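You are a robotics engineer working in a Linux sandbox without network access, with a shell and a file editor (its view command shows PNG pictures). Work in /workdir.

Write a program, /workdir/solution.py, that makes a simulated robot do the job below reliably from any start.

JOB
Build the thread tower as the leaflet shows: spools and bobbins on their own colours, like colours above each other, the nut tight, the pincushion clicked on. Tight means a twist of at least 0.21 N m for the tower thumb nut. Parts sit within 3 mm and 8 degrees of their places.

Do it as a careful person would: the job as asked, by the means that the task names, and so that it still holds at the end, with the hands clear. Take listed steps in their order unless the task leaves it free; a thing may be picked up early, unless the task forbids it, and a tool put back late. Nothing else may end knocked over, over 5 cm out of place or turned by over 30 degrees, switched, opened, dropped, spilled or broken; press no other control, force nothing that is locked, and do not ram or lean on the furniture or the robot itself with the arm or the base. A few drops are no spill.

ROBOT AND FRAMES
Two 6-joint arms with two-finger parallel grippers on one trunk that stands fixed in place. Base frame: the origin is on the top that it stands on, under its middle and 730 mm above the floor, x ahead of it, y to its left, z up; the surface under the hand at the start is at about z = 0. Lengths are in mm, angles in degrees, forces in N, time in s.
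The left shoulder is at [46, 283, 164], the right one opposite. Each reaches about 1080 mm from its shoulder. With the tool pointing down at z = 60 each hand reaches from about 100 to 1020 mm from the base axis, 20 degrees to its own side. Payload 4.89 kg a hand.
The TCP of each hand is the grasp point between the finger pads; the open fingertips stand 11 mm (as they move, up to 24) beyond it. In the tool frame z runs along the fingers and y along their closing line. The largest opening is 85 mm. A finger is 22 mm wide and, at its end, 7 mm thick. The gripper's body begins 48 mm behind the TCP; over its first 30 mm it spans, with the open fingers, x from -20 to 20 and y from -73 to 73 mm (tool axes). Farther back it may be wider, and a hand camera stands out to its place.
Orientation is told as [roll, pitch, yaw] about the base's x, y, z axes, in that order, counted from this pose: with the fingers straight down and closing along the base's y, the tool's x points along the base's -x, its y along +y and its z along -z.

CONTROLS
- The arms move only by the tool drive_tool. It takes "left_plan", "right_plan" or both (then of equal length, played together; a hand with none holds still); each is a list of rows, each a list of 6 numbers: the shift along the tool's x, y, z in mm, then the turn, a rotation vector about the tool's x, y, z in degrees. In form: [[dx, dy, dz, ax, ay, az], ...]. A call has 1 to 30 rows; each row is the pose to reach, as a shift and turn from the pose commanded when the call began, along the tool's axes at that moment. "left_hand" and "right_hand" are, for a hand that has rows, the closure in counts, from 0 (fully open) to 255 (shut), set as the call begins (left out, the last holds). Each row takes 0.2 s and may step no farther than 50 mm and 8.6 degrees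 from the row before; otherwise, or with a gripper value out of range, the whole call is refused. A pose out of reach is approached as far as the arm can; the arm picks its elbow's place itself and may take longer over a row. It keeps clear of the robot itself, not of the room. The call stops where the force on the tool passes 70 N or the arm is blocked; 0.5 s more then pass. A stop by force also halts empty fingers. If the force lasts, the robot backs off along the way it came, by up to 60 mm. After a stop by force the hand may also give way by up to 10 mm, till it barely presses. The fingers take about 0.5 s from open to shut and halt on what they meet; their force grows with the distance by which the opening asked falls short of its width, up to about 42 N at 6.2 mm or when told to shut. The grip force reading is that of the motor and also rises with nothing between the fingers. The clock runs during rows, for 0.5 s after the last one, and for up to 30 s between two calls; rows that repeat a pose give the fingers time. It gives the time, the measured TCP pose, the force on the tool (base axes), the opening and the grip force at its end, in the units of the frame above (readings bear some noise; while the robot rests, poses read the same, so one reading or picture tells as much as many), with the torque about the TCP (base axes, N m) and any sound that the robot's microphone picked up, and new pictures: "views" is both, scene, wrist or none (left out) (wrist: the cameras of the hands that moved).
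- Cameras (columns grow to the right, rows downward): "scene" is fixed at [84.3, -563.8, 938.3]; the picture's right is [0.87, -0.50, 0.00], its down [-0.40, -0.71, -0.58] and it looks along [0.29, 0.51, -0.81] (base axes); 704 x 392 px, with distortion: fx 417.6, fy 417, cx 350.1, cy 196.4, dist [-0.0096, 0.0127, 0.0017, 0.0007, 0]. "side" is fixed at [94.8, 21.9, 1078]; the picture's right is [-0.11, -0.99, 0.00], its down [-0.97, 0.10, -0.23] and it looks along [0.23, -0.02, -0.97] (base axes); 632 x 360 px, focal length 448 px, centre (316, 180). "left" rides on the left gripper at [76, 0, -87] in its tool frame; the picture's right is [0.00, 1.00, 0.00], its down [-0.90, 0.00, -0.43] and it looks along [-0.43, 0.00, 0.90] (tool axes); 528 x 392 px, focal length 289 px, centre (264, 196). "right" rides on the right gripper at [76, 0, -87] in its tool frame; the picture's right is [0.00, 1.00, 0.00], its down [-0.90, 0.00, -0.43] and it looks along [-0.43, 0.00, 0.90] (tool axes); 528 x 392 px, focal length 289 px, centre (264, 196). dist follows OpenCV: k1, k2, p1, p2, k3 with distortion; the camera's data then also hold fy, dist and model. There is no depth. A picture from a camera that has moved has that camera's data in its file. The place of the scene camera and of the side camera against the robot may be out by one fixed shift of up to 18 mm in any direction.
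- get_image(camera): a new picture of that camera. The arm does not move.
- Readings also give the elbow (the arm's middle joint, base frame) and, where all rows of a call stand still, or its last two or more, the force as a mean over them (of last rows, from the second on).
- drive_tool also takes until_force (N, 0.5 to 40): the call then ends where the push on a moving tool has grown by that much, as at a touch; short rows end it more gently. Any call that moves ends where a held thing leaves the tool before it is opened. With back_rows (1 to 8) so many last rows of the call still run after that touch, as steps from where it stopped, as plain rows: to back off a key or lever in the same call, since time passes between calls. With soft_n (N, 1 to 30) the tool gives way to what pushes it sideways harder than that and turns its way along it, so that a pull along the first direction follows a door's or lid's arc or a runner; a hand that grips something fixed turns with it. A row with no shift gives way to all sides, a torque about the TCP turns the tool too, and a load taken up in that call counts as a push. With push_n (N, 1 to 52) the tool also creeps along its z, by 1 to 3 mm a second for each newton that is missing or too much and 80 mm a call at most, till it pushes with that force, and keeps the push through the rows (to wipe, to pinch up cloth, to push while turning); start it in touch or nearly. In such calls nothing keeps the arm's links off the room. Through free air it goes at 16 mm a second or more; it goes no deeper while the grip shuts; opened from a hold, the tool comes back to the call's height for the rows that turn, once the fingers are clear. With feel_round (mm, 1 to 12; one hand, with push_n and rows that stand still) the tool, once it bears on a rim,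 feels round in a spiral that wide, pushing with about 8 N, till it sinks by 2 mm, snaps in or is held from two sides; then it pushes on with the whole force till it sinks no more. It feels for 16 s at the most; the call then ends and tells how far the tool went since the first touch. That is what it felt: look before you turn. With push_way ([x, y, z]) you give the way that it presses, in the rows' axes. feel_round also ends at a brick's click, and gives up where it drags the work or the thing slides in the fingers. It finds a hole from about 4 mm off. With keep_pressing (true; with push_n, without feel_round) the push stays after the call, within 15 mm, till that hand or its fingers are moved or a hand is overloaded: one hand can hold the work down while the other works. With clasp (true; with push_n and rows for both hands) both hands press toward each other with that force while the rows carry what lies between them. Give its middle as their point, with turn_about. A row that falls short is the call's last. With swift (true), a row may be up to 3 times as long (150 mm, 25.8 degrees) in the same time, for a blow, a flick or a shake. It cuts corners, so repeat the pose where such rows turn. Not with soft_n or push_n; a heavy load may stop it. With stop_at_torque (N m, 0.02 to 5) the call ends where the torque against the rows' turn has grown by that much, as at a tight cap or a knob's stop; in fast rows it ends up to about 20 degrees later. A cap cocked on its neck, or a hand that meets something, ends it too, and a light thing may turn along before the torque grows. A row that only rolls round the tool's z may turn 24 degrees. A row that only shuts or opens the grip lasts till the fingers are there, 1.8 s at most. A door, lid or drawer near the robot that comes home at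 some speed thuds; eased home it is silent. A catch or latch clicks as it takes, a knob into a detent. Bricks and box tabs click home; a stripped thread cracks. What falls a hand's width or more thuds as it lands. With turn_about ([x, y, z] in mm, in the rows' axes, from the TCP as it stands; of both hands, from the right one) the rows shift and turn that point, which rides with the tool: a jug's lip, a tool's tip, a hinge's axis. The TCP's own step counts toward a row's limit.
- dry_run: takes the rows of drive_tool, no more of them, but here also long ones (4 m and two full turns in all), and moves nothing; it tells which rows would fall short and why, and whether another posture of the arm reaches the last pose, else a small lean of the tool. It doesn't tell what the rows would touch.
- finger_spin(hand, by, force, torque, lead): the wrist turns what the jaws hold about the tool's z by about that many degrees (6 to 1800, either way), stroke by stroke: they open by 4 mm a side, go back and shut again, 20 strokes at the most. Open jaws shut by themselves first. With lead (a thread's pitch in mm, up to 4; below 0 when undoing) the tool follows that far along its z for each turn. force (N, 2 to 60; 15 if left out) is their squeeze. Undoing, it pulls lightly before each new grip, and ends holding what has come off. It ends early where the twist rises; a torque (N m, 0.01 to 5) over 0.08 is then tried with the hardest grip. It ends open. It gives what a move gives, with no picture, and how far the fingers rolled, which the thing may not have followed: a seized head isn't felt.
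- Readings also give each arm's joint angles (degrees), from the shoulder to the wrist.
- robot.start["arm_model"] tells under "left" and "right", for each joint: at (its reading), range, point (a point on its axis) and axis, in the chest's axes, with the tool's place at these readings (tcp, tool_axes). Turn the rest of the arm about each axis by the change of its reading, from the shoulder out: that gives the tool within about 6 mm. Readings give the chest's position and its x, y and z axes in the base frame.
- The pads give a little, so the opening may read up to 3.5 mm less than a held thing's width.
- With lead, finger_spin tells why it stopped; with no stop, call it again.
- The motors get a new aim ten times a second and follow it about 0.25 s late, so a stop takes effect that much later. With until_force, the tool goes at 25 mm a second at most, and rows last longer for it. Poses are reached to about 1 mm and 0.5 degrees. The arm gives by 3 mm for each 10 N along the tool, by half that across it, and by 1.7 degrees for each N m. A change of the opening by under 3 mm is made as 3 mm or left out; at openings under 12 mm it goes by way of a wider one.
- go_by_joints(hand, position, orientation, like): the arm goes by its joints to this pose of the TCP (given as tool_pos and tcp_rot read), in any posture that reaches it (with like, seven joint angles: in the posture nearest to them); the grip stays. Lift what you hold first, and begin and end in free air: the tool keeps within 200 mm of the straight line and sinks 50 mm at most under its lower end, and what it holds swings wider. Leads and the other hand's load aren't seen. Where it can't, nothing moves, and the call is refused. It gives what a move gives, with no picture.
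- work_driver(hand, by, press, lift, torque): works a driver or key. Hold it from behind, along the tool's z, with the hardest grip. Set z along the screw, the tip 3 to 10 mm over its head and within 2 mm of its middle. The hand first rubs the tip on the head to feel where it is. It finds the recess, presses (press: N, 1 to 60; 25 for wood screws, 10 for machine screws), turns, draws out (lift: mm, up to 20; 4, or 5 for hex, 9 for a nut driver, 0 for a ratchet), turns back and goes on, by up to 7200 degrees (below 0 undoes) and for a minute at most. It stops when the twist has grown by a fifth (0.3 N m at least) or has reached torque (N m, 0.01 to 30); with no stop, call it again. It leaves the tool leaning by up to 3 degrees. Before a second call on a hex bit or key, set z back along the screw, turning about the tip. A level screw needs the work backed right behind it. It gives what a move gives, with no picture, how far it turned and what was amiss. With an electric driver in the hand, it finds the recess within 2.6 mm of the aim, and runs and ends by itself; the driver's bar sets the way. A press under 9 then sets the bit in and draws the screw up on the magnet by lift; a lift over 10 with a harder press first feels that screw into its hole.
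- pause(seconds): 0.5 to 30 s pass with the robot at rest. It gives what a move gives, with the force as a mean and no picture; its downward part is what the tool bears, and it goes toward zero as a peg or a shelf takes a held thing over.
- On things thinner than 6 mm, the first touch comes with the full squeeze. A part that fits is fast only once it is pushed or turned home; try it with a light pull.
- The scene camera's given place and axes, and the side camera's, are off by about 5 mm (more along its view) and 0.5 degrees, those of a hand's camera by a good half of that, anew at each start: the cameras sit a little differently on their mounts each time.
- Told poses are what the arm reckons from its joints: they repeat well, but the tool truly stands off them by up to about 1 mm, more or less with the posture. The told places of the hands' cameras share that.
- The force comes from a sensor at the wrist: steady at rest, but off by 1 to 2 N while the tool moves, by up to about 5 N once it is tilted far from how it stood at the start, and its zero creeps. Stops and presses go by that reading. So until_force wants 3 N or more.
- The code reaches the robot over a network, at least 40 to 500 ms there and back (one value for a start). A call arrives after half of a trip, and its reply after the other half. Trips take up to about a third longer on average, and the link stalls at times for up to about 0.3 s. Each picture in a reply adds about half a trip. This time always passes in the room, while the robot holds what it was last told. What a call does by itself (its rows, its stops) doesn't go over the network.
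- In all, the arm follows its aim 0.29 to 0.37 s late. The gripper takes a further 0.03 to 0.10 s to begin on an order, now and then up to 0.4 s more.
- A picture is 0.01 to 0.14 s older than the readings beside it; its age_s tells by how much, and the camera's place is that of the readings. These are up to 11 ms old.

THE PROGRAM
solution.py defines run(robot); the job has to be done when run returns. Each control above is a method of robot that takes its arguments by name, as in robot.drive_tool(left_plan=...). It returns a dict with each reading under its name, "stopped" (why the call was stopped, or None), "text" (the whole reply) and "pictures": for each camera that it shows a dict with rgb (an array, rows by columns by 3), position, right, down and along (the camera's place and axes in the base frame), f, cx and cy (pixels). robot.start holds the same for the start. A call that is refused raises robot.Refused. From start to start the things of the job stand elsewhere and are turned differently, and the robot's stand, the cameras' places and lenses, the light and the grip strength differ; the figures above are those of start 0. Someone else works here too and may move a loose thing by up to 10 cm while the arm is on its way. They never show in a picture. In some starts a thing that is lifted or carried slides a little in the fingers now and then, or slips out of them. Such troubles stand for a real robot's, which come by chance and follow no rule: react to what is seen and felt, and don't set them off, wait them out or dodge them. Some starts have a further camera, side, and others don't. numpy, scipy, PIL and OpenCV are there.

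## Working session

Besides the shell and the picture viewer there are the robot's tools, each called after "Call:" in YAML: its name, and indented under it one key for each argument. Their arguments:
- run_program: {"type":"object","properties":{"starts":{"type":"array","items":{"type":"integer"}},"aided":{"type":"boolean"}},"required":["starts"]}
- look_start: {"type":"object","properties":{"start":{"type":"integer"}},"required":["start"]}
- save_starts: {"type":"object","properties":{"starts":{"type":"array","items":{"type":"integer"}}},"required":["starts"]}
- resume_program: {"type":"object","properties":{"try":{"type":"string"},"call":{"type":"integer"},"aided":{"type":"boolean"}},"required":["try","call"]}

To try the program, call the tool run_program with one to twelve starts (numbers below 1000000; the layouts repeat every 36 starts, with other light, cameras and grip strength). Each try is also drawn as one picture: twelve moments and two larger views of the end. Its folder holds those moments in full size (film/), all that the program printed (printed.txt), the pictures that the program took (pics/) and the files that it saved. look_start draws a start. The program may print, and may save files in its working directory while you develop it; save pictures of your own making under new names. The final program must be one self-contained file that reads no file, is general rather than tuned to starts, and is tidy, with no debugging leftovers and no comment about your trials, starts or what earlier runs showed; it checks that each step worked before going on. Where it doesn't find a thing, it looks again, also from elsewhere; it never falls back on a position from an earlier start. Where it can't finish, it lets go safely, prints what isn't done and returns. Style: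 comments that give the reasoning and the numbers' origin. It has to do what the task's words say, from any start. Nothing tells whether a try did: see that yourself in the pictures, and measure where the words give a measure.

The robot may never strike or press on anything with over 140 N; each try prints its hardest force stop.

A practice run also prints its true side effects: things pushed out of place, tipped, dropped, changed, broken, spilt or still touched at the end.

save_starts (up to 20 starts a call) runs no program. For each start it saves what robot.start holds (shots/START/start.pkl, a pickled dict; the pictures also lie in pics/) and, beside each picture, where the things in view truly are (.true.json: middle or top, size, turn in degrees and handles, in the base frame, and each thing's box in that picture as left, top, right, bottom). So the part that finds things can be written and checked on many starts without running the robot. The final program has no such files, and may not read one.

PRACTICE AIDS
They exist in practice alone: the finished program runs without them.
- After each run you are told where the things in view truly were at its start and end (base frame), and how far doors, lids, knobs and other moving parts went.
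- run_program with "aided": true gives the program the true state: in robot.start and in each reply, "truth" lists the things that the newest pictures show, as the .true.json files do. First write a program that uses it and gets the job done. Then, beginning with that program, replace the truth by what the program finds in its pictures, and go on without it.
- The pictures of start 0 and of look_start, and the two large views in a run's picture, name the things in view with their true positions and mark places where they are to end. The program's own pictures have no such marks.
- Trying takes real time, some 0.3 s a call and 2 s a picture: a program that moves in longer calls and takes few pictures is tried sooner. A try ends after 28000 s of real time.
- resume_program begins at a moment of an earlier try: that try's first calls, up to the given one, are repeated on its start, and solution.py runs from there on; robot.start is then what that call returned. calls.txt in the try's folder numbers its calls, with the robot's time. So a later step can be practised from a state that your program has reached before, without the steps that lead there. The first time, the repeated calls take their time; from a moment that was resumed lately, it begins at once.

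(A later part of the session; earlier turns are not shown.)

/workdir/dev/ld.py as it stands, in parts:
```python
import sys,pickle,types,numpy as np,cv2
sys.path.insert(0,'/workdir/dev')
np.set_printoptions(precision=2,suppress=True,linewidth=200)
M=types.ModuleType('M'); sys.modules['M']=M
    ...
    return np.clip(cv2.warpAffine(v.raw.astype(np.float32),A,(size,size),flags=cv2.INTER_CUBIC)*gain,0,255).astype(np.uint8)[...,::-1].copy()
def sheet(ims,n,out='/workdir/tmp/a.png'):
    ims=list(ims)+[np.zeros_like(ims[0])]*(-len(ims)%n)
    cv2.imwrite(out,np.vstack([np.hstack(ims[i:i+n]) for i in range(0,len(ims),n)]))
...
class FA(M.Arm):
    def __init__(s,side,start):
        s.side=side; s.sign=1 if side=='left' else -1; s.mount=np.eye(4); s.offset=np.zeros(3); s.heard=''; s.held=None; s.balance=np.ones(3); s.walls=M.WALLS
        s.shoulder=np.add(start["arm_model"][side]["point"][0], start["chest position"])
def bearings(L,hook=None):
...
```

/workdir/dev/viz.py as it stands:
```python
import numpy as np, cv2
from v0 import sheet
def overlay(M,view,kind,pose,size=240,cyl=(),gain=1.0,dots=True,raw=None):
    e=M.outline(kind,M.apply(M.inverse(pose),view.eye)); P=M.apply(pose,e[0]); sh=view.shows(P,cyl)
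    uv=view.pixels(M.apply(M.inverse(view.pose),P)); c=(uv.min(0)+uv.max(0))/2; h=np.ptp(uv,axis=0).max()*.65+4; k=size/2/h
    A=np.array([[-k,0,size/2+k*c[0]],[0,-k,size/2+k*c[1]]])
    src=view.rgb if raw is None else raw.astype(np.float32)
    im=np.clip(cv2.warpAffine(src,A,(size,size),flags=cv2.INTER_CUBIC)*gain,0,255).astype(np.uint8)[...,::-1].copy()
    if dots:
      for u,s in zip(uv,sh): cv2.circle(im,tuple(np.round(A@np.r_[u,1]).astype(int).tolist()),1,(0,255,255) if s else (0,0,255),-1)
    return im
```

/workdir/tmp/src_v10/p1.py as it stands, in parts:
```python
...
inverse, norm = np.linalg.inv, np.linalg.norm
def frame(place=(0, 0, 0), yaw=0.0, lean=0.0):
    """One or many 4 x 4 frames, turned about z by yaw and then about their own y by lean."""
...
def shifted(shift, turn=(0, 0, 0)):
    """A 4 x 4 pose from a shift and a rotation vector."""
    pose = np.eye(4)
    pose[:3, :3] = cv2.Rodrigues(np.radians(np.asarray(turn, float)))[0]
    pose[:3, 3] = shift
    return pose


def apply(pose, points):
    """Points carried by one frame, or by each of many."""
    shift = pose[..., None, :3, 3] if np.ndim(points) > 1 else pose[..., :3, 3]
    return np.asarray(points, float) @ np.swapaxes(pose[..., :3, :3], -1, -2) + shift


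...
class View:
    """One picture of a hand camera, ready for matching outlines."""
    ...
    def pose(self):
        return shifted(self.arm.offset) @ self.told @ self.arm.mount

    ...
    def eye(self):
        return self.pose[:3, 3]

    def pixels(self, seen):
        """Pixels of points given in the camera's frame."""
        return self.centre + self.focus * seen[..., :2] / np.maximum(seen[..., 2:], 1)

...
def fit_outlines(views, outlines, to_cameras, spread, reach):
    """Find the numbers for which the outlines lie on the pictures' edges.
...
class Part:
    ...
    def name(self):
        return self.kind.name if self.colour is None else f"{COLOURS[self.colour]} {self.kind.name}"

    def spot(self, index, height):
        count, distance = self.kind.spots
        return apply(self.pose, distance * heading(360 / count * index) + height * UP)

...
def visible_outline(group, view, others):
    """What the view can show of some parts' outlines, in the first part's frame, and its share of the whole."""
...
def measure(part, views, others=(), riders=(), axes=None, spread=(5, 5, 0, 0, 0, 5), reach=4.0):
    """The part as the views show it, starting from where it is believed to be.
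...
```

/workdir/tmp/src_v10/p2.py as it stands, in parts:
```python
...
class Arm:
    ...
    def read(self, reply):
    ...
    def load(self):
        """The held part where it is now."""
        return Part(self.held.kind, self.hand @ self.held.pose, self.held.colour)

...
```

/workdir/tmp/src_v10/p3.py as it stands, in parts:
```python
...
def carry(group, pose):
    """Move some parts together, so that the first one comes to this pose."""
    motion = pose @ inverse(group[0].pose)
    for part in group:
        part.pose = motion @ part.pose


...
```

View /workdir/runs/045_start20/film.png

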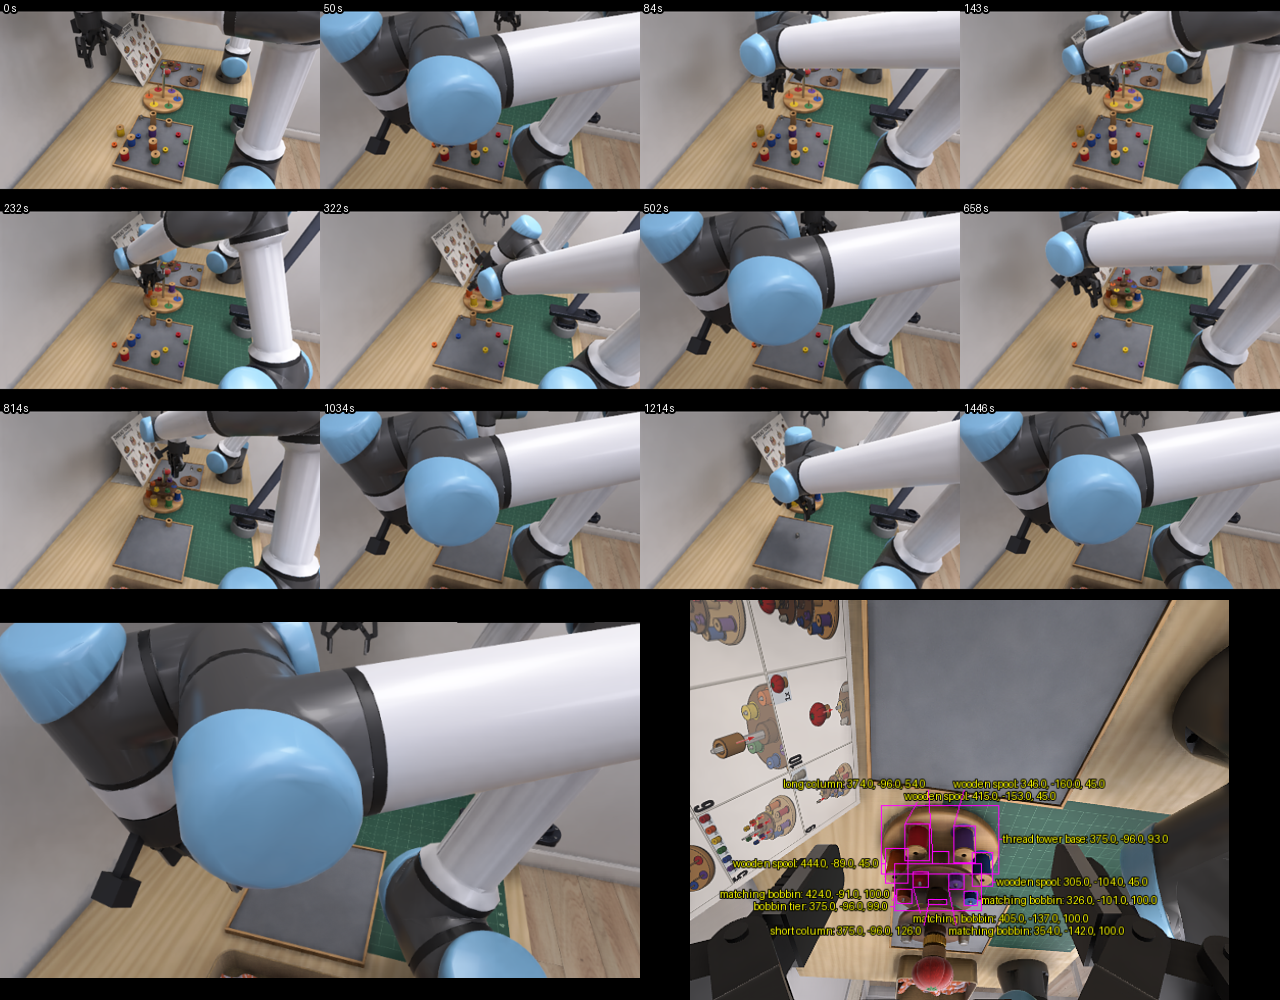

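```bash
cd /workdir && cat > dev/fin.py <<'E'
# fin.py RUN start:x,y,yaw ... : close-ups and measurements of the upper parts from the last four pictures
import sys,glob,json,types,numpy as np,cv2
sys.path.insert(0,'/workdir/dev')
from ld import M
from scipy.spatial.transform import Rotation
ims=[]
for a in sys.argv[2:]:
    s,v=a.split(':'); x,y,yaw=map(float,v.split(','))
    d=f'/workdir/runs/{sys.argv[1]}_start{s}'
    fs=sorted(glob.glob(d+'/pics/*.json'),key=lambda f:int(f.split('/')[-1].split('_')[0]))
    fs=[f for f in fs if 'true' not in f][-4:]
    arm=types.SimpleNamespace(mount=np.eye(4),offset=np.zeros(3),balance=np.ones(3),opening=85.0)
    views=[]
    for f in fs:
        p=json.load(open(f)); p['rgb']=cv2.imread(f[:-4]+'png')[...,::-1].copy()
        cam=np.eye(4); cam[:3,:3]=np.array([p['right'],p['down'],p['along']]).T; cam[:3,3]=p['position']
        t=np.eye(4); t[:3,:3]=Rotation.from_matrix(np.array([[0,1,0],[-.9,0,-.43],[-.43,0,.9]]).T/np.array([1,np.hypot(.9,.43),np.hypot(.9,.43)])).as_matrix(); t[:3,3]=[76,0,-87]
        arm.told_tool=cam@np.linalg.inv(t)
        w=M.View(p,arm); w.p=p; views.append(w)
    base=M.Part(M.BASE,M.frame((x,y,0),yaw)); T=[base]
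    for st in M.STEPS:
        host=[q for q in T if q.kind is st.host][0]
        if st.kind.count==1: T.append(M.Part(st.kind,host.pose@M.frame((159 if st.kind is M.NUT else st.height)*M.UP)))
        else: T+=[M.Part(st.kind,M.frame(host.spot(i,st.height))) for i in range(st.kind.count)]
    # calibrate the camera on the parts whose true places are told
    low=[q for q in T if q.kind in (M.BASE,M.SPOOL,M.TIER,M.BOBBIN)]
    outl=[M.visible_outline(low,w,T)[0] for w in views]; cams=np.array([w.pose for w in views])
    n,q=M.fit_outlines(views,outl,lambda n:M.inverse(cams@M.shifted(n[:3],n[3:6]))@M.frame(base.place+[*n[6:8],0],yaw+n[8]),[3,3,5,.3,.3,.3,1,1,1],5.0)
    arm.mount=M.shifted(n[:3],n[3:6]); M.carry(T,M.frame(base.place+[*n[6:8],0],yaw+n[8]))
    out=f'{s} cal {q:.2f}'
    for part in T:
        if part.kind in (M.TOP,M.NUT,M.THIMBLE,M.CUSHION):
            seen=max((M.measure(M.Part(part.kind,M.shifted(dz*M.UP)@part.pose),views,T,spread=(2,2,2,0,0,0),reach=4.0) for dz in (0,2,4)),key=lambda r:r.quality)
            e=seen.place-part.place; out+=f' | {part.kind.name[:9]} xy {np.hypot(*e[:2]):.1f} z {e[2]:+.1f} q{seen.quality:.2f}'
    print(out)
    c=np.array([x,y,105])
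    for w in (views[0],views[2]):
        p=w.p; v=np.array([p['right'],p['down'],p['along']])@(c-p['position']); u=v[:2]/v[2]*p['f']+[p['cx'],p['cy']]; k=125/(112*p['f']/v[2])
        im=cv2.warpAffine(p['rgb'],np.array([[-k,0,125+k*u[0]],[0,-k,125+k*u[1]]]),(250,250),flags=cv2.INTER_CUBIC)[...,::-1].copy()
        cv2.putText(im,s,(3,14),0,.5,(255,0,255),2); ims.append(im)
n=min(6,len(ims)); ims+=[ims[0]*0]*(-len(ims)%n); cv2.imwrite('/workdir/tmp/a.png',np.vstack([np.hstack(ims[i:i+n]) for i in range(0,len(ims),n)]))
E
python3 dev/fin.py 045 20:375,-96,6 21:225,59,178 22:301,2,-93 23:362,-41,-85 24:320,-40,-90 25:276,-85,6 26:323,-44,-96 27:307,-37,-95 28:212,9,87 29:342,-34,7 30:322,51,-94 31:324,-24,-90
```

```text
20 cal 0.75 | thimble t xy 0.1 z +0.7 q0.89 | thumb nut xy 0.3 z +0.9 q0.96 | thimble xy 1.2 z +0.6 q0.83 | thimble xy 1.0 z +0.5 q0.76 | pincushio xy 0.0 z +0.0 q0.00
21 cal 0.78 | thimble t xy 0.3 z -0.9 q0.81 | thumb nut xy 0.3 z +0.6 q0.87 | thimble xy 0.3 z +0.1 q0.75 | thimble xy 0.4 z +0.1 q0.82 | pincushio xy 0.0 z +0.0 q0.00
22 cal 0.75 | thimble t xy 0.3 z +1.4 q0.75 | thumb nut xy 1.8 z +0.3 q0.73 | thimble xy 1.4 z +0.5 q0.75 | thimble xy 1.9 z +0.5 q0.66 | pincushio xy 0.0 z +0.0 q0.00
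23 cal 0.75 | thimble t xy 0.1 z +0.9 q0.83 | thumb nut xy 0.2 z +1.2 q0.86 | thimble xy 0.3 z +0.7 q0.77 | thimble xy 0.5 z +0.4 q0.65 | pincushio xy 0.0 z +0.0 q0.00
24 cal 0.69 | thimble t xy 1.2 z +1.8 q0.65 | thumb nut xy 1.3 z +1.5 q0.72 | thimble xy 1.2 z +0.3 q0.55 | thimble xy 2.2 z +1.9 q0.49 | pincushio xy 0.0 z +0.0 q0.00
25 cal 0.67 | thimble t xy 0.8 z -0.9 q0.69 | thumb nut xy 0.3 z +1.0 q0.73 | thimble xy 0.3 z +0.2 q0.72 | thimble xy 0.6 z +0.7 q0.62 | pincushio xy 0.0 z +0.0 q0.00
26 cal 0.78 | thimble t xy 0.2 z +1.0 q0.81 | thumb nut xy 0.1 z +0.9 q0.96 | thimble xy 0.2 z +0.3 q0.85 | thimble xy 0.6 z +0.5 q0.67 | pincushio xy 0.0 z +0.0 q0.00
27 cal 0.77 | thimble t xy 0.2 z +0.7 q0.80 | thumb nut xy 0.3 z +0.9 q0.93 | thimble xy 0.3 z +0.5 q0.74 | thimble xy 1.5 z +0.3 q0.71 | pincushio xy 0.0 z +0.0 q0.00
28 cal 0.74 | thimble t xy 0.2 z -0.2 q0.77 | thumb nut xy 0.2 z +1.2 q0.91 | thimble xy 0.9 z +1.3 q0.65 | thimble xy 1.2 z +0.8 q0.78 | pincushio xy 0.0 z +0.0 q0.00
29 cal 0.70 | thimble t xy 0.6 z -0.7 q0.84 | thumb nut xy 0.3 z +0.9 q0.91 | thimble xy 1.0 z +0.0 q0.70 | thimble xy 1.6 z +0.5 q0.66 | pincushio xy 0.0 z +0.0 q0.00
30 cal 0.66 | thimble t xy 0.7 z +0.2 q0.76 | thumb nut xy 0.4 z +2.0 q0.99 | thimble xy 1.3 z -1.2 q0.75 | thimble xy 0.9 z -0.9 q0.66 | pincushio xy 0.0 z +0.0 q0.00
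31 cal 0.74 | thimble t xy 0.3 z +0.8 q0.74 | thumb nut xy 0.3 z +0.9 q0.92 | thimble xy 0.5 z +0.3 q0.78 | thimble xy 0.2 z +0.4 q0.71 | pincushio xy 0.0 z +0.0 q0.00
```

View /workdir/tmp/a.png

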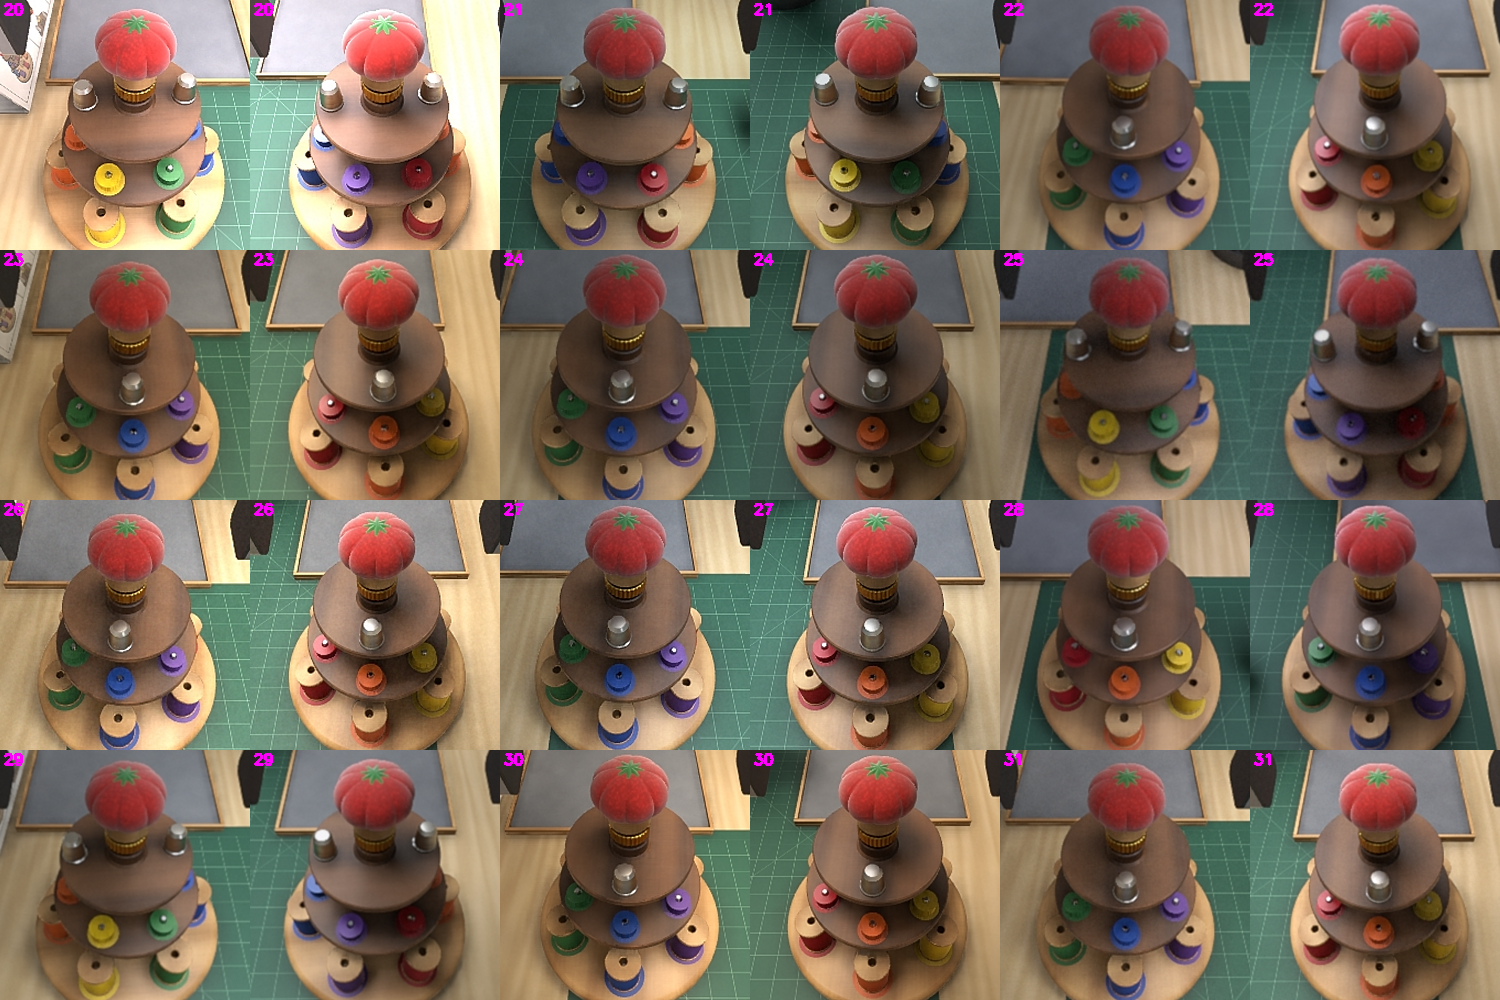

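```bash
cd /workdir && sed -i 's/part.pose),views,T,spread/part.pose),views,[o for o in T if o is not part],spread/' dev/fin.py && cat >> dev/fin.py <<'E'
E
python3 - <<'E'
s=open('/workdir/dev/fin.py').read()
s=s.replace("    c=np.array([x,y,105])\n","""    for w in views[:2]:
        p=w.p; v=M.apply(M.inverse(w.pose),T[0].place+170*M.UP); u=w.pixels(v); k=125/(32*p['f']/v[2])
        im=cv2.warpAffine(p['rgb'],np.array([[-k,0,125+k*u[0]],[0,-k,125+k*u[1]]]),(250,250),flags=cv2.INTER_CUBIC)[...,::-1].copy()
        cv2.putText(im,s,(3,14),0,.5,(255,0,255),2); zs.append(im)
    c=np.array([x,y,105])
""").replace("ims=[]\n","ims=[]; zs=[]\n")
s+="n=min(6,len(zs)); zs+=[zs[0]*0]*(-len(zs)%n); cv2.imwrite('/workdir/tmp/c.png',np.vstack([np.hstack(zs[i:i+n]) for i in range(0,len(zs),n)]))\n"
open('/workdir/dev/fin.py','w').write(s)
E
python3 dev/fin.py 045 20:375,-96,6 21:225,59,178 22:301,2,-93 23:362,-41,-85 24:320,-40,-90 25:276,-85,6 26:323,-44,-96 27:307,-37,-95 28:212,9,87 29:342,-34,7 30:322,51,-94 31:324,-24,-90; grep -c finger_spin runs/045_*/calls.txt
```

```text
20 cal 0.75 | thimble t xy 0.1 z +0.7 q0.89 | thumb nut xy 0.2 z +0.5 q0.86 | thimble xy 1.1 z +0.6 q0.74 | thimble xy 0.7 z +0.6 q0.76 | pincushio xy 0.6 z -0.2 q0.77
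21 cal 0.78 | thimble t xy 0.3 z +1.3 q0.79 | thumb nut xy 0.9 z -1.4 q0.82 | thimble xy 0.4 z +0.1 q0.77 | thimble xy 0.2 z +0.2 q0.75 | pincushio xy 0.4 z -0.5 q0.78
22 cal 0.75 | thimble t xy 0.2 z +1.8 q0.75 | thumb nut xy 0.2 z +0.7 q0.84 | thimble xy 1.3 z +0.5 q0.60 | thimble xy 2.1 z +0.5 q0.67 | pincushio xy 0.4 z -0.2 q0.72
23 cal 0.75 | thimble t xy 0.1 z +0.9 q0.83 | thumb nut xy 0.4 z +0.5 q0.84 | thimble xy 0.2 z +0.7 q0.68 | thimble xy 1.2 z +0.9 q0.65 | pincushio xy 0.5 z +0.2 q0.73
24 cal 0.69 | thimble t xy 1.0 z +2.8 q0.63 | thumb nut xy 1.2 z +0.7 q0.71 | thimble xy 1.7 z +2.4 q0.54 | thimble xy 2.2 z +1.6 q0.53 | pincushio xy 1.3 z +0.4 q0.54
25 cal 0.67 | thimble t xy 0.5 z +0.4 q0.69 | thumb nut xy 0.2 z +0.4 q0.79 | thimble xy 1.0 z +0.8 q0.59 | thimble xy 0.7 z +0.5 q0.69 | pincushio xy 0.3 z -0.1 q0.65
26 cal 0.78 | thimble t xy 0.2 z +1.0 q0.81 | thumb nut xy 0.1 z +0.5 q0.91 | thimble xy 0.2 z +0.3 q0.76 | thimble xy 0.7 z +0.6 q0.70 | pincushio xy 0.1 z -0.1 q0.78
27 cal 0.77 | thimble t xy 0.2 z +0.7 q0.80 | thumb nut xy 0.2 z +0.2 q0.85 | thimble xy 0.6 z +0.5 q0.66 | thimble xy 1.7 z +0.5 q0.70 | pincushio xy 0.5 z -0.3 q0.74
28 cal 0.74 | thimble t xy 0.6 z +1.7 q0.72 | thumb nut xy 0.8 z -0.4 q0.88 | thimble xy 0.8 z +1.4 q0.64 | thimble xy 1.0 z +1.1 q0.71 | pincushio xy 0.1 z +0.1 q0.75
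29 cal 0.70 | thimble t xy 0.4 z +0.8 q0.79 | thumb nut xy 0.4 z +0.6 q0.85 | thimble xy 1.3 z +0.7 q0.56 | thimble xy 1.6 z +0.6 q0.70 | pincushio xy 0.4 z -0.1 q0.71
30 cal 0.66 | thimble t xy 0.7 z +0.3 q0.78 | thumb nut xy 0.4 z -1.0 q0.87 | thimble xy 1.2 z -1.1 q0.70 | thimble xy 1.2 z -0.6 q0.62 | pincushio xy 0.4 z -1.5 q0.76
31 cal 0.74 | thimble t xy 0.4 z +1.2 q0.75 | thumb nut xy 0.6 z -0.7 q0.80 | thimble xy 0.6 z +0.5 q0.73 | thimble xy 0.9 z +0.4 q0.63 | pincushio xy 0.2 z -0.0 q0.71
runs/045_start20/calls.txt:2
runs/045_start21/calls.txt:2
runs/045_start22/calls.txt:2
runs/045_start23/calls.txt:2
runs/045_start24/calls.txt:2
runs/045_start25/calls.txt:2
runs/045_start26/calls.txt:2
runs/045_start27/calls.txt:2
runs/045_start28/calls.txt:2
runs/045_start29/calls.txt:2
runs/045_start30/calls.txt:2
runs/045_start31/calls.txt:2
```

View /workdir/tmp/c.png

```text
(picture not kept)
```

```bash
cd /workdir && python3 - <<'E'
import cv2,glob,json,numpy as np
ims=[]
for d in sorted(glob.glob('runs/045_*')):
    im=cv2.imread(d+'/film.png')[600:]
    im=cv2.resize(im,None,fx=0.41,fy=0.41,interpolation=cv2.INTER_AREA); cv2.putText(im,d.split('start')[-1],(3,24),0,0.6,(255,0,255),2); ims.append(im)
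cv2.imwrite('tmp/b.png',np.vstack([np.hstack(ims[i:i+3]) for i in range(0,12,3)]))
fs=sorted(glob.glob('runs/045_start20/pics/*.json'),key=lambda f:int(f.split('/')[-1].split('_')[0]))
for f in fs[-20:]:
    p=json.load(open(f)); print(f.split('/')[-1],p['position'],p['along'])
E
```

```text
685_right.json [502.9, -93.0, 301.4] [-0.5765, 0.0027, -0.8171]
690_right.json [372.3, 53.5, 349.3] [-0.0048, -0.5822, -0.813]
693_right.json [222.1, -96.8, 349.6] [0.581, -0.0009, -0.8139]
696_right.json [372.4, -247.8, 349.7] [-0.0009, 0.583, -0.8125]
699_right.json [522.2, -98.3, 350.1] [-0.5776, 0.0017, -0.8164]
703_right.json [472.0, -365.0, 197.0] [-0.3557, 0.247, -0.9013]
709_right.json [436.0, -139.6, 326.5] [-0.3561, 0.2409, -0.9029]
730_right.json [409.4, -193.7, 319.7] [-0.0005, -0.4291, -0.9032]
733_right.json [292.5, -309.9, 319.8] [0.4277, -0.0004, -0.9039]
736_right.json [409.1, -426.6, 319.4] [-0.0004, 0.4329, -0.9014]
739_right.json [330.9, -266.8, 246.4] [0.3779, -0.2127, -0.901]
742_right.json [360.8, -374.9, 246.6] [0.2137, 0.3728, -0.903]
745_right.json [468.4, -345.7, 247.2] [-0.372, 0.2125, -0.9036]
748_right.json [466.4, -344.9, 196.7] [-0.3742, 0.2203, -0.9008]
754_right.json [438.0, -133.8, 326.1] [-0.3792, 0.2081, -0.9016]
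763_right.json [439.8, -133.3, 364.9] [-0.3765, 0.2091, -0.9025]
768_right.json [372.0, 53.7, 349.2] [0.0004, -0.5837, -0.8121]
771_right.json [222.3, -97.5, 349.4] [0.5776, -0.0015, -0.8164]
774_right.json [372.0, -247.3, 349.6] [0.0004, 0.5802, -0.8145]
777_right.json [521.9, -96.9, 349.9] [-0.5826, 0.0006, -0.8128]
```

View /workdir/tmp/b.png

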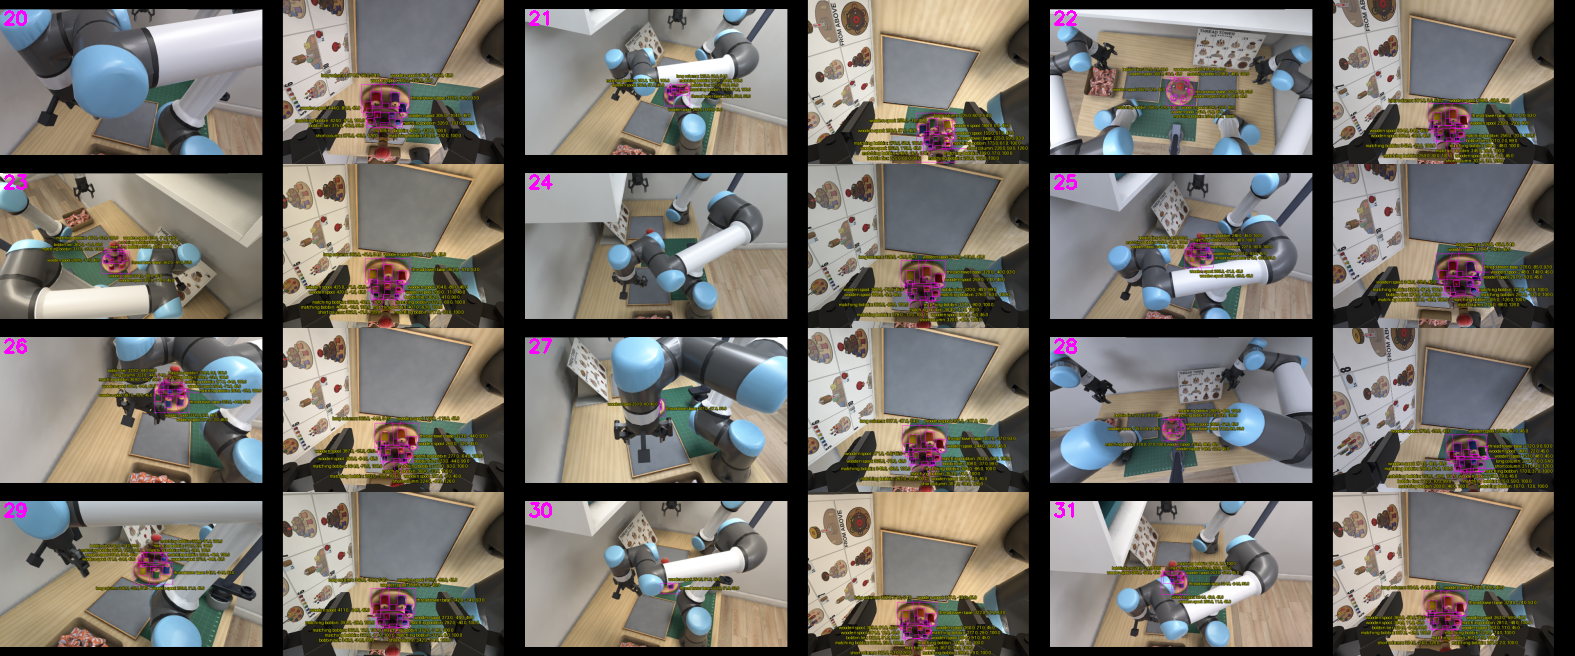

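```bash
cd /workdir && python3 - <<'E'
import cv2,glob,json,numpy as np
ims=[cv2.imread(f'runs/045_start20/pics/{i}_right.png') for i in (703,709,748,754)]
cv2.imwrite('tmp/b.png',np.vstack([np.hstack(ims[:2]),np.hstack(ims[2:])]))
fs=sorted(glob.glob('runs/045_start21/pics/*left.json'),key=lambda f:int(f.split('/')[-1].split('_')[0]))
for f in fs[28:64]:
    p=json.load(open(f)); print(f.split('/')[-1][:3],np.round(p['position']),np.round(p['along'],2),end=' | ')
E
echo; sed -n 648,700p runs/045_start20/calls.txt | tr '\n' ';'
```

```text
194 [107.  74. 297.] [ 0.86 -0.1  -0.49] | 202 [107.  75. 171.] [ 0.87 -0.11 -0.49] | 241 [363. 360. 161.] [ 0.04 -0.43 -0.9 ] | 248 [193.  93. 237.] [ 0.04 -0.43 -0.9 ] | 254 [193.  94. 250.] [ 0.04 -0.43 -0.9 ] | 259 [276. 358. 175.] [-0.   -0.27 -0.96] | 267 [255.  74. 250.] [-0.02 -0.26 -0.96] | 272 [255.  74. 263.] [-0.03 -0.27 -0.96] | 277 [232. 326. 193.] [-0.25  0.   -0.97] | 285 [203. 294. 248.] [ 0.01  0.01 -1.  ] | 288 [167. 327. 335.] [ 0.27  0.   -0.96] | 291 [227. 385. 335.] [ 0.   -0.27 -0.96] | 295 [212. 228. 234.] [ 0.37  0.21 -0.9 ] | 298 [241. 336. 233.] [ 0.22 -0.37 -0.9 ] | 301 [348. 306. 233.] [-0.37 -0.21 -0.9 ] | 304 [352. 294. 162.] [-0.4  -0.15 -0.9 ] | 312 [275.  79. 237.] [-0.4   0.15 -0.9 ] | 317 [275.  77. 250.] [-0.4   0.15 -0.9 ] | 323 [400. 351. 155.] [ 0.43  0.   -0.9 ] | 330 [184.  70. 235.] [ 0.39  0.18 -0.9 ] | 335 [183.  70. 249.] [ 0.39  0.19 -0.9 ] | 339 [343. 441. 149.] [-0.29 -0.5  -0.81] | 346 [ 98. 114. 222.] [ 0.48 -0.33 -0.81] | 351 [ 99. 115. 236.] [ 0.48 -0.34 -0.81] | 355 [248. 442. 162.] [ 0.35 -0.25 -0.9 ] | 363 [213. 101. 235.] [ 0.36 -0.24 -0.9 ] | 368 [213. 102. 250.] [ 0.36 -0.24 -0.9 ] | 372 [225. -90. 350.] [ 0.    0.58 -0.82] | 375 [ 75.  60. 350.] [ 0.58  0.   -0.81] | 379 [225.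 211. 350.] [-0.   -0.58 -0.82] | 382 [376.  61. 350.] [-0.58  0.   -0.82] | 386 [362. 305. 178.] [-0.11 -0.42 -0.9 ] | 392 [248. 133. 321.] [-0.13 -0.41 -0.9 ] | 400 [248. 132. 284.] [-0.12 -0.41 -0.9 ] | 495 [292. 253. 195.] [ 0.   -0.09 -1.  ] | 503 [302.  55. 311.] [-0.09  0.01 -1.  ] | 
648 1317.3 s drive_tool;649 1318.7 s drive_tool;650 1320.9 s drive_tool;651 1322.7 s drive_tool;652 1324.4 s drive_tool;653 1326.1 s drive_tool;654 1327.9 s drive_tool;655 1329.7 s drive_tool;656 1332.0 s drive_tool;657 1333.1 s drive_tool;658 1333.5 s dry_run;659 1335.5 s drive_tool;660 1338.0 s drive_tool;661 1340.2 s drive_tool;662 1342.3 s drive_tool;663 1344.1 s drive_tool;664 1346.0 s drive_tool;665 1346.3 s dry_run;666 1350.2 s drive_tool;667 1354.1 s drive_tool;668 1355.3 s drive_tool;669 1355.8 s dry_run;670 1359.1 s drive_tool;671 1360.3 s drive_tool;672 1360.8 s dry_run;673 1364.2 s drive_tool;674 1365.3 s drive_tool;675 1370.8 s dry_run;676 1374.7 s drive_tool;677 1375.9 s drive_tool;678 1376.4 s dry_run;679 1379.7 s drive_tool;680 1380.8 s drive_tool;681 1381.3 s dry_run;682 1384.6 s drive_tool;683 1385.8 s drive_tool;684 1387.8 s dry_run;685 1389.1 s drive_tool;686 1390.2 s drive_tool;687 1393.8 s drive_tool;688 1395.8 s drive_tool;689 1396.1 s dry_run;690 1398.4 s drive_tool;691 1400.9 s drive_tool;692 1402.0 s drive_tool;693 1403.5 s drive_tool;694 1405.5 s drive_tool;695 1407.2 s drive_tool;696 1408.9 s drive_tool;697 1410.7 s drive_tool;698 1411.8 s drive_tool;699 1413.9 s drive_tool;700 1415.8 s drive_tool;
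```

View /workdir/tmp/b.png

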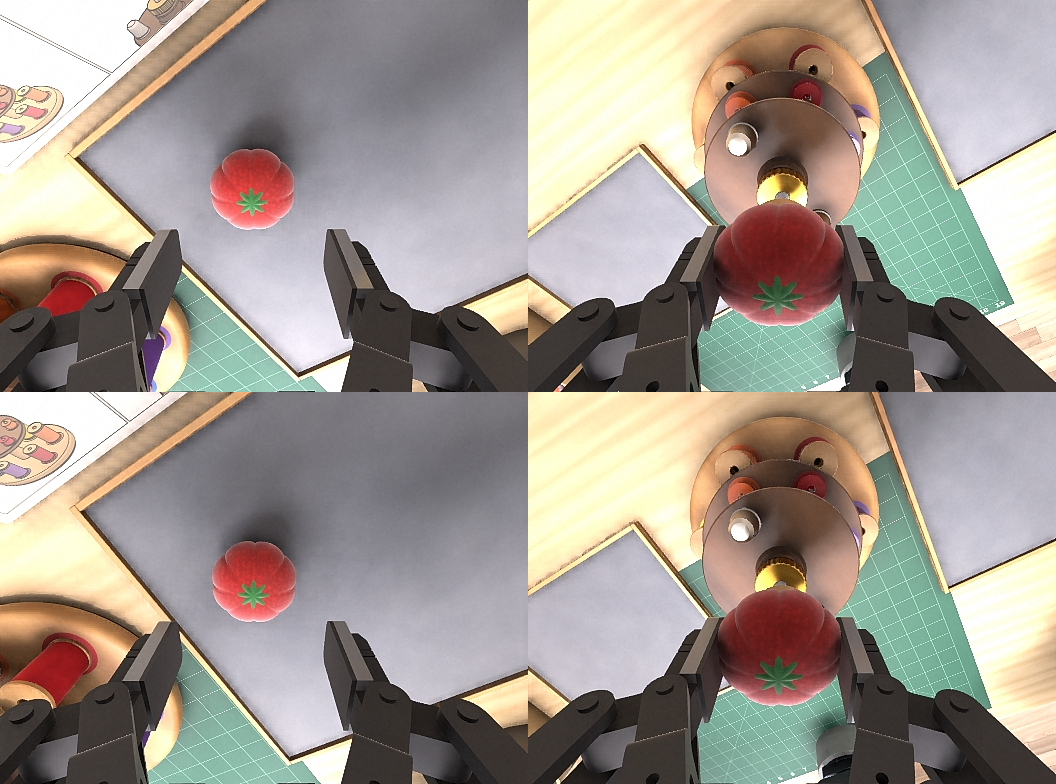

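```bash
cd /workdir && sed -n 275,288p runs/045_start21/calls.txt | tr '\n' ';'; cmp solution.py tmp/final_045.py && cat > solution.py <<'E'
def run(robot):
    print(robot.start["text"][:1500])
E
```

```text
275 454.8 s drive_tool;276 455.3 s dry_run;277 456.3 s drive_tool;278 459.7 s drive_tool;279 463.0 s drive_tool;280 464.6 s drive_tool;281 465.6 s drive_tool;282 468.4 s drive_tool;283 470.1 s drive_tool;284 470.3 s dry_run;285 472.1 s drive_tool;286 475.4 s drive_tool;287 476.4 s drive_tool;288 477.6 s drive_tool;
```

Call:
resume_program:
  try: "045_start21"
  call: 284

```text
start 21: the program ran to its end; ended at 470 s after 0 calls; force stops 0; side effects: tt bobbin purple is still touched; picture: runs/046_start21/film.png
truly, at the start (base frame, mm): thread tower base middle [225.0, 59.0, 93.0], turned 178.0 degrees; wooden spool middle [226.0, 399.0, 30.0], turned 136.0 degrees; matching bobbin middle [227.0, 326.0, 13.0], turned -23.0 degrees; wooden spool middle [481.0, 285.0, 23.0], turned 37.0 degrees; matching bobbin middle [296.0, 360.0, 13.0], turned -90.0 degrees; wooden spool middle [478.0, 412.0, 23.0], turned 92.0 degrees; matching bobbin middle [369.0, 284.0, 13.0], turned -34.0 degrees; wooden spool middle [358.0, 360.0, 30.0], turned -90.0 degrees; matching bobbin middle [276.0, 300.0, 13.0], turned 160.0 degrees; wooden spool middle [422.0, 360.0, 30.0], turned -90.0 degrees; matching bobbin middle [310.0, 397.0, 13.0], turned 131.0 degrees; wooden spool middle [323.0, 307.0, 30.0], turned -179.0 degrees; matching bobbin middle [475.0, 352.0, 6.0], turned -126.0 degrees; long column middle [415.0, 232.0, 39.0], turned -90.0 degrees; short column middle [342.0, 232.0, 21.0], turned -90.0 degrees; bobbin tier middle [412.0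, -282.0, 20.0], turned -90.0 degrees
truly, at the end (base frame, mm): thread tower base middle [225.0, 59.0, 93.0], turned 178.0 degrees; wooden spool middle [192.0, 121.0, 45.0], turned -154.0 degrees; matching bobbin middle [201.0, 104.0, 100.0], turned -62.0 degrees; wooden spool middle [155.0, 61.0, 45.0], turned 62.0 degrees; matching bobbin middle [296.0, 360.0, 13.0], turned -90.0 degrees; wooden spool middle [188.0, 0.0, 45.0], turned 92.0 degrees; matching bobbin middle [200.0, 17.0, 100.0], turned -34.0 degrees; wooden spool middle [259.0, -3.0, 45.0], turned -89.0 degrees; matching bobbin middle [249.0, 16.0, 100.0], turned 156.0 degrees; wooden spool middle [296.0, 58.0, 45.0], turned -90.0 degrees; matching bobbin middle [310.0, 397.0, 13.0], turned 131.0 degrees; wooden spool middle [263.0, 119.0, 45.0], turned -179.0 degrees; matching bobbin middle [475.0, 352.0, 6.0], turned -126.0 degrees; long column middle [225.0, 60.0, 54.0], turned -102.0 degrees; short column middle [342.0, 232.0, 21.0], turned -90.0 degrees; bobbin tier middle [225.0, 60.0, 99.0], turned 178.0 degrees
every row is in reach
```

```bash
cd /workdir && cp tmp/final_045.py solution.py && wc -l solution.py
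```

```text
1780 solution.py
```

```bash
cd /workdir && cmp solution.py tmp/final_045.py && sed -n 286,314p runs/045_start21/calls.txt | tr '\n' ';'
```

```text
286 475.4 s drive_tool;287 476.4 s drive_tool;288 477.6 s drive_tool;289 479.5 s drive_tool;290 480.7 s drive_tool;291 482.2 s drive_tool;292 483.2 s drive_tool;293 483.6 s dry_run;294 488.3 s drive_tool;295 489.8 s drive_tool;296 490.8 s drive_tool;297 493.6 s drive_tool;298 494.9 s drive_tool;299 495.1 s dry_run;300 496.7 s drive_tool;301 499.9 s drive_tool;302 500.9 s drive_tool;303 502.2 s drive_tool;304 504.0 s drive_tool;305 505.1 s drive_tool;306 506.5 s drive_tool;307 507.6 s drive_tool;308 508.0 s dry_run;309 511.5 s drive_tool;310 512.9 s drive_tool;311 513.9 s drive_tool;312 516.7 s drive_tool;313 517.9 s drive_tool;314 518.0 s dry_run;
```

```bash
cd /workdir && sed -n 225,275p runs/045_start21/calls.txt | sed 's/drive_tool/d/; s/ s / /' | tr '\n' ';'; echo; ls runs/045_start21/pics | grep png | sed 's/.png//; s/_left/l/; s/_right/r/' | tr '\n' ' '; echo; python3 - <<'E'
import pickle,glob
L=pickle.load(open('runs/044_start118/log.pkl','rb'))
idx=[i for i,(n,k,o) in enumerate(L) if isinstance(o,dict) and o.get('pictures') and i]
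fs=sorted({int(f.split('/')[-1][:3]) for f in glob.glob('runs/044_start118/pics/*.png')}-{0})
print([(a,b) for a,b in zip(idx,fs)][::6])
E
```

```text
225 373.8 d;226 376.6 d;227 378.0 d;228 379.1 d;229 380.3 d;230 382.3 d;231 384.1 d;232 385.5 d;233 386.5 d;234 386.9 dry_run;235 388.4 d;236 391.9 d;237 393.7 d;238 394.8 d;239 397.6 d;240 399.0 d;241 400.6 d;242 402.1 d;243 402.3 dry_run;244 404.3 d;245 405.3 d;246 405.6 dry_run;247 410.4 d;248 411.5 d;249 411.7 dry_run;250 414.9 d;251 416.0 d;252 420.1 dry_run;253 424.2 d;254 425.2 d;255 425.5 dry_run;256 428.7 d;257 429.8 d;258 430.0 dry_run;259 433.4 d;260 434.4 d;261 435.5 dry_run;262 437.0 d;263 438.0 d;264 440.8 d;265 441.9 d;266 442.0 dry_run;267 443.9 d;268 446.1 d;269 447.1 d;270 448.2 d;271 449.4 d;272 451.2 d;273 452.2 d;274 453.7 d;275 454.8 d;
000l 000r 000_scene 000_side 011r 014r 018r 022r 025r 029r 033r 036r 044l 047l 051l 055l 058l 062l 066l 069l 073l 082l 088l 094l 101l 107l 111l 119l 125l 131l 139l 145l 151l 158l 164l 168l 176l 182l 188l 194l 202l 209r 212r 215r 220r 227r 231r 234r 241l 248l 254l 259l 267l 272l 277l 285l 288l 291l 295l 298l 301l 304l 312l 317l 323l 330l 335l 339l 346l 351l 355l 363l 368l 372l 375l 379l 382l 386l 392l 400l 405r 411r 415r 420r 424r 427r 430r 433r 439r 445r 450r 453r 478r 481r 484r 487r 490r 495l 503l 508l 513r 520r 526r 529r 533r 536r 539r 543r 549r 557r 562r 565r 568r 571r 
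[(8, 9), (26, 31), (46, 55), (70, 85), (102, 124), (133, 159), (182, 214), (208, 243), (242, 280), (275, 315), (307, 349), (328, 371), (359, 404), (382, 428), (426, 476), (458, 510), (480, 532), (507, 560)]
```

```bash
cd /workdir && cat > solution.py <<'E'
def run(robot):
    print(robot.start["text"][:1200])
E
```

```text
(no output)
```

Call:
resume_program:
  try: "045_start21"
  call: 244

```text
start 21: the program ran to its end; ended at 404 s after 0 calls; force stops 0; side effects: none; picture: runs/047_start21/film.png
truly, at the start (base frame, mm): thread tower base middle [225.0, 59.0, 93.0], turned 178.0 degrees; wooden spool middle [226.0, 399.0, 30.0], turned 136.0 degrees; matching bobbin middle [227.0, 326.0, 13.0], turned -23.0 degrees; wooden spool middle [481.0, 285.0, 23.0], turned 37.0 degrees; matching bobbin middle [296.0, 360.0, 13.0], turned -90.0 degrees; wooden spool middle [478.0, 412.0, 23.0], turned 92.0 degrees; matching bobbin middle [369.0, 284.0, 13.0], turned -34.0 degrees; wooden spool middle [358.0, 360.0, 30.0], turned -90.0 degrees; matching bobbin middle [276.0, 300.0, 13.0], turned 160.0 degrees; wooden spool middle [422.0, 360.0, 30.0], turned -90.0 degrees; matching bobbin middle [310.0, 397.0, 13.0], turned 131.0 degrees; wooden spool middle [323.0, 307.0, 30.0], turned -179.0 degrees; matching bobbin middle [475.0, 352.0, 6.0], turned -126.0 degrees; long column middle [415.0, 232.0, 39.0], turned -90.0 degrees; short column middle [342.0, 232.0, 21.0], turned -90.0 degrees; bobbin tier middle [412.0, -282.0, 20.0], turned -90.0 degrees
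truly, at the end (base frame, mm): thread tower base middle [225.0, 59.0, 93.0], turned 178.0 degrees; wooden spool middle [192.0, 121.0, 45.0], turned -154.0 degrees; matching bobbin middle [280.0, 267.0, 13.0], turned -23.0 degrees; wooden spool middle [155.0, 61.0, 45.0], turned 62.0 degrees; matching bobbin middle [296.0, 360.0, 13.0], turned -90.0 degrees; wooden spool middle [188.0, 0.0, 45.0], turned 92.0 degrees; matching bobbin middle [200.0, 17.0, 100.0], turned -34.0 degrees; wooden spool middle [259.0, -3.0, 45.0], turned -89.0 degrees; matching bobbin middle [249.0, 16.0, 100.0], turned 156.0 degrees; wooden spool middle [296.0, 58.0, 45.0], turned -90.0 degrees; matching bobbin middle [310.0, 397.0, 13.0], turned 131.0 degrees; wooden spool middle [263.0, 119.0, 45.0], turned -179.0 degrees; matching bobbin middle [475.0, 352.0, 6.0], turned -126.0 degrees; long column middle [225.0, 60.0, 54.0], turned -102.0 degrees; short column middle [342.0, 232.0, 21.0], turned -90.0 degrees; bobbin tier middle [225.0, 60.0, 99.0], turned 178.0 degrees
time: 404.3
left_tool_pos: [230.2, 313.6, 137.5]
left_tcp_rot: [0.1, 24.4, 35.3]
left_contact_force: [0.5, 0.6, 0.4]
left_ft_torque: [-0.02, 0.03, 0.04]
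left_gripper_width: 85.2
left_gripper_force: 0.1
left_joint angles: [-20.4, -35.7, 0.0, 142.2, 82.7, 84.0, 13.6]
left_elbow: [-169.8, 327.1, 509.0]
right_tool_pos: [399.1, -403.8, 279.8]
right_tcp_rot: [-0.2, -14.9, 99.6]
right_contact_force: [0.2, 1.3, -0.7]
right_ft_torque: [-0.16, 0.04, 0.06]
right_gripper_width: 85.2
right_gripper_force: 0.0
right_joint angles: [-29.9, -22.9, 0.0, 116.6, 84.3, 78.4, -130.4]
right_elbow: [-79.9, -332.0, 555.9]
left joints allow a turn about the tool's z of: [60.0, -10.0]
chest position: [-0.2, -0.3, 164.0]
chest axes: [[1.0, 0.0002, 0.0], [-0.0002, 1.0, 0.0], [0.0, 0.0, 1.0]]
stops so far: 1
stopped in row 7 (left hand): the arm was blocked (arm near the robot's body); the commanded pose is now the measured one
```

```bash
cd /workdir && cp tmp/final_045.py solution.py && wc -l solution.py
```

```text
1780 solution.py
```

```bash
cd /workdir && cmp solution.py runs/045_start20/solution.py && echo same
```

```text
same
```

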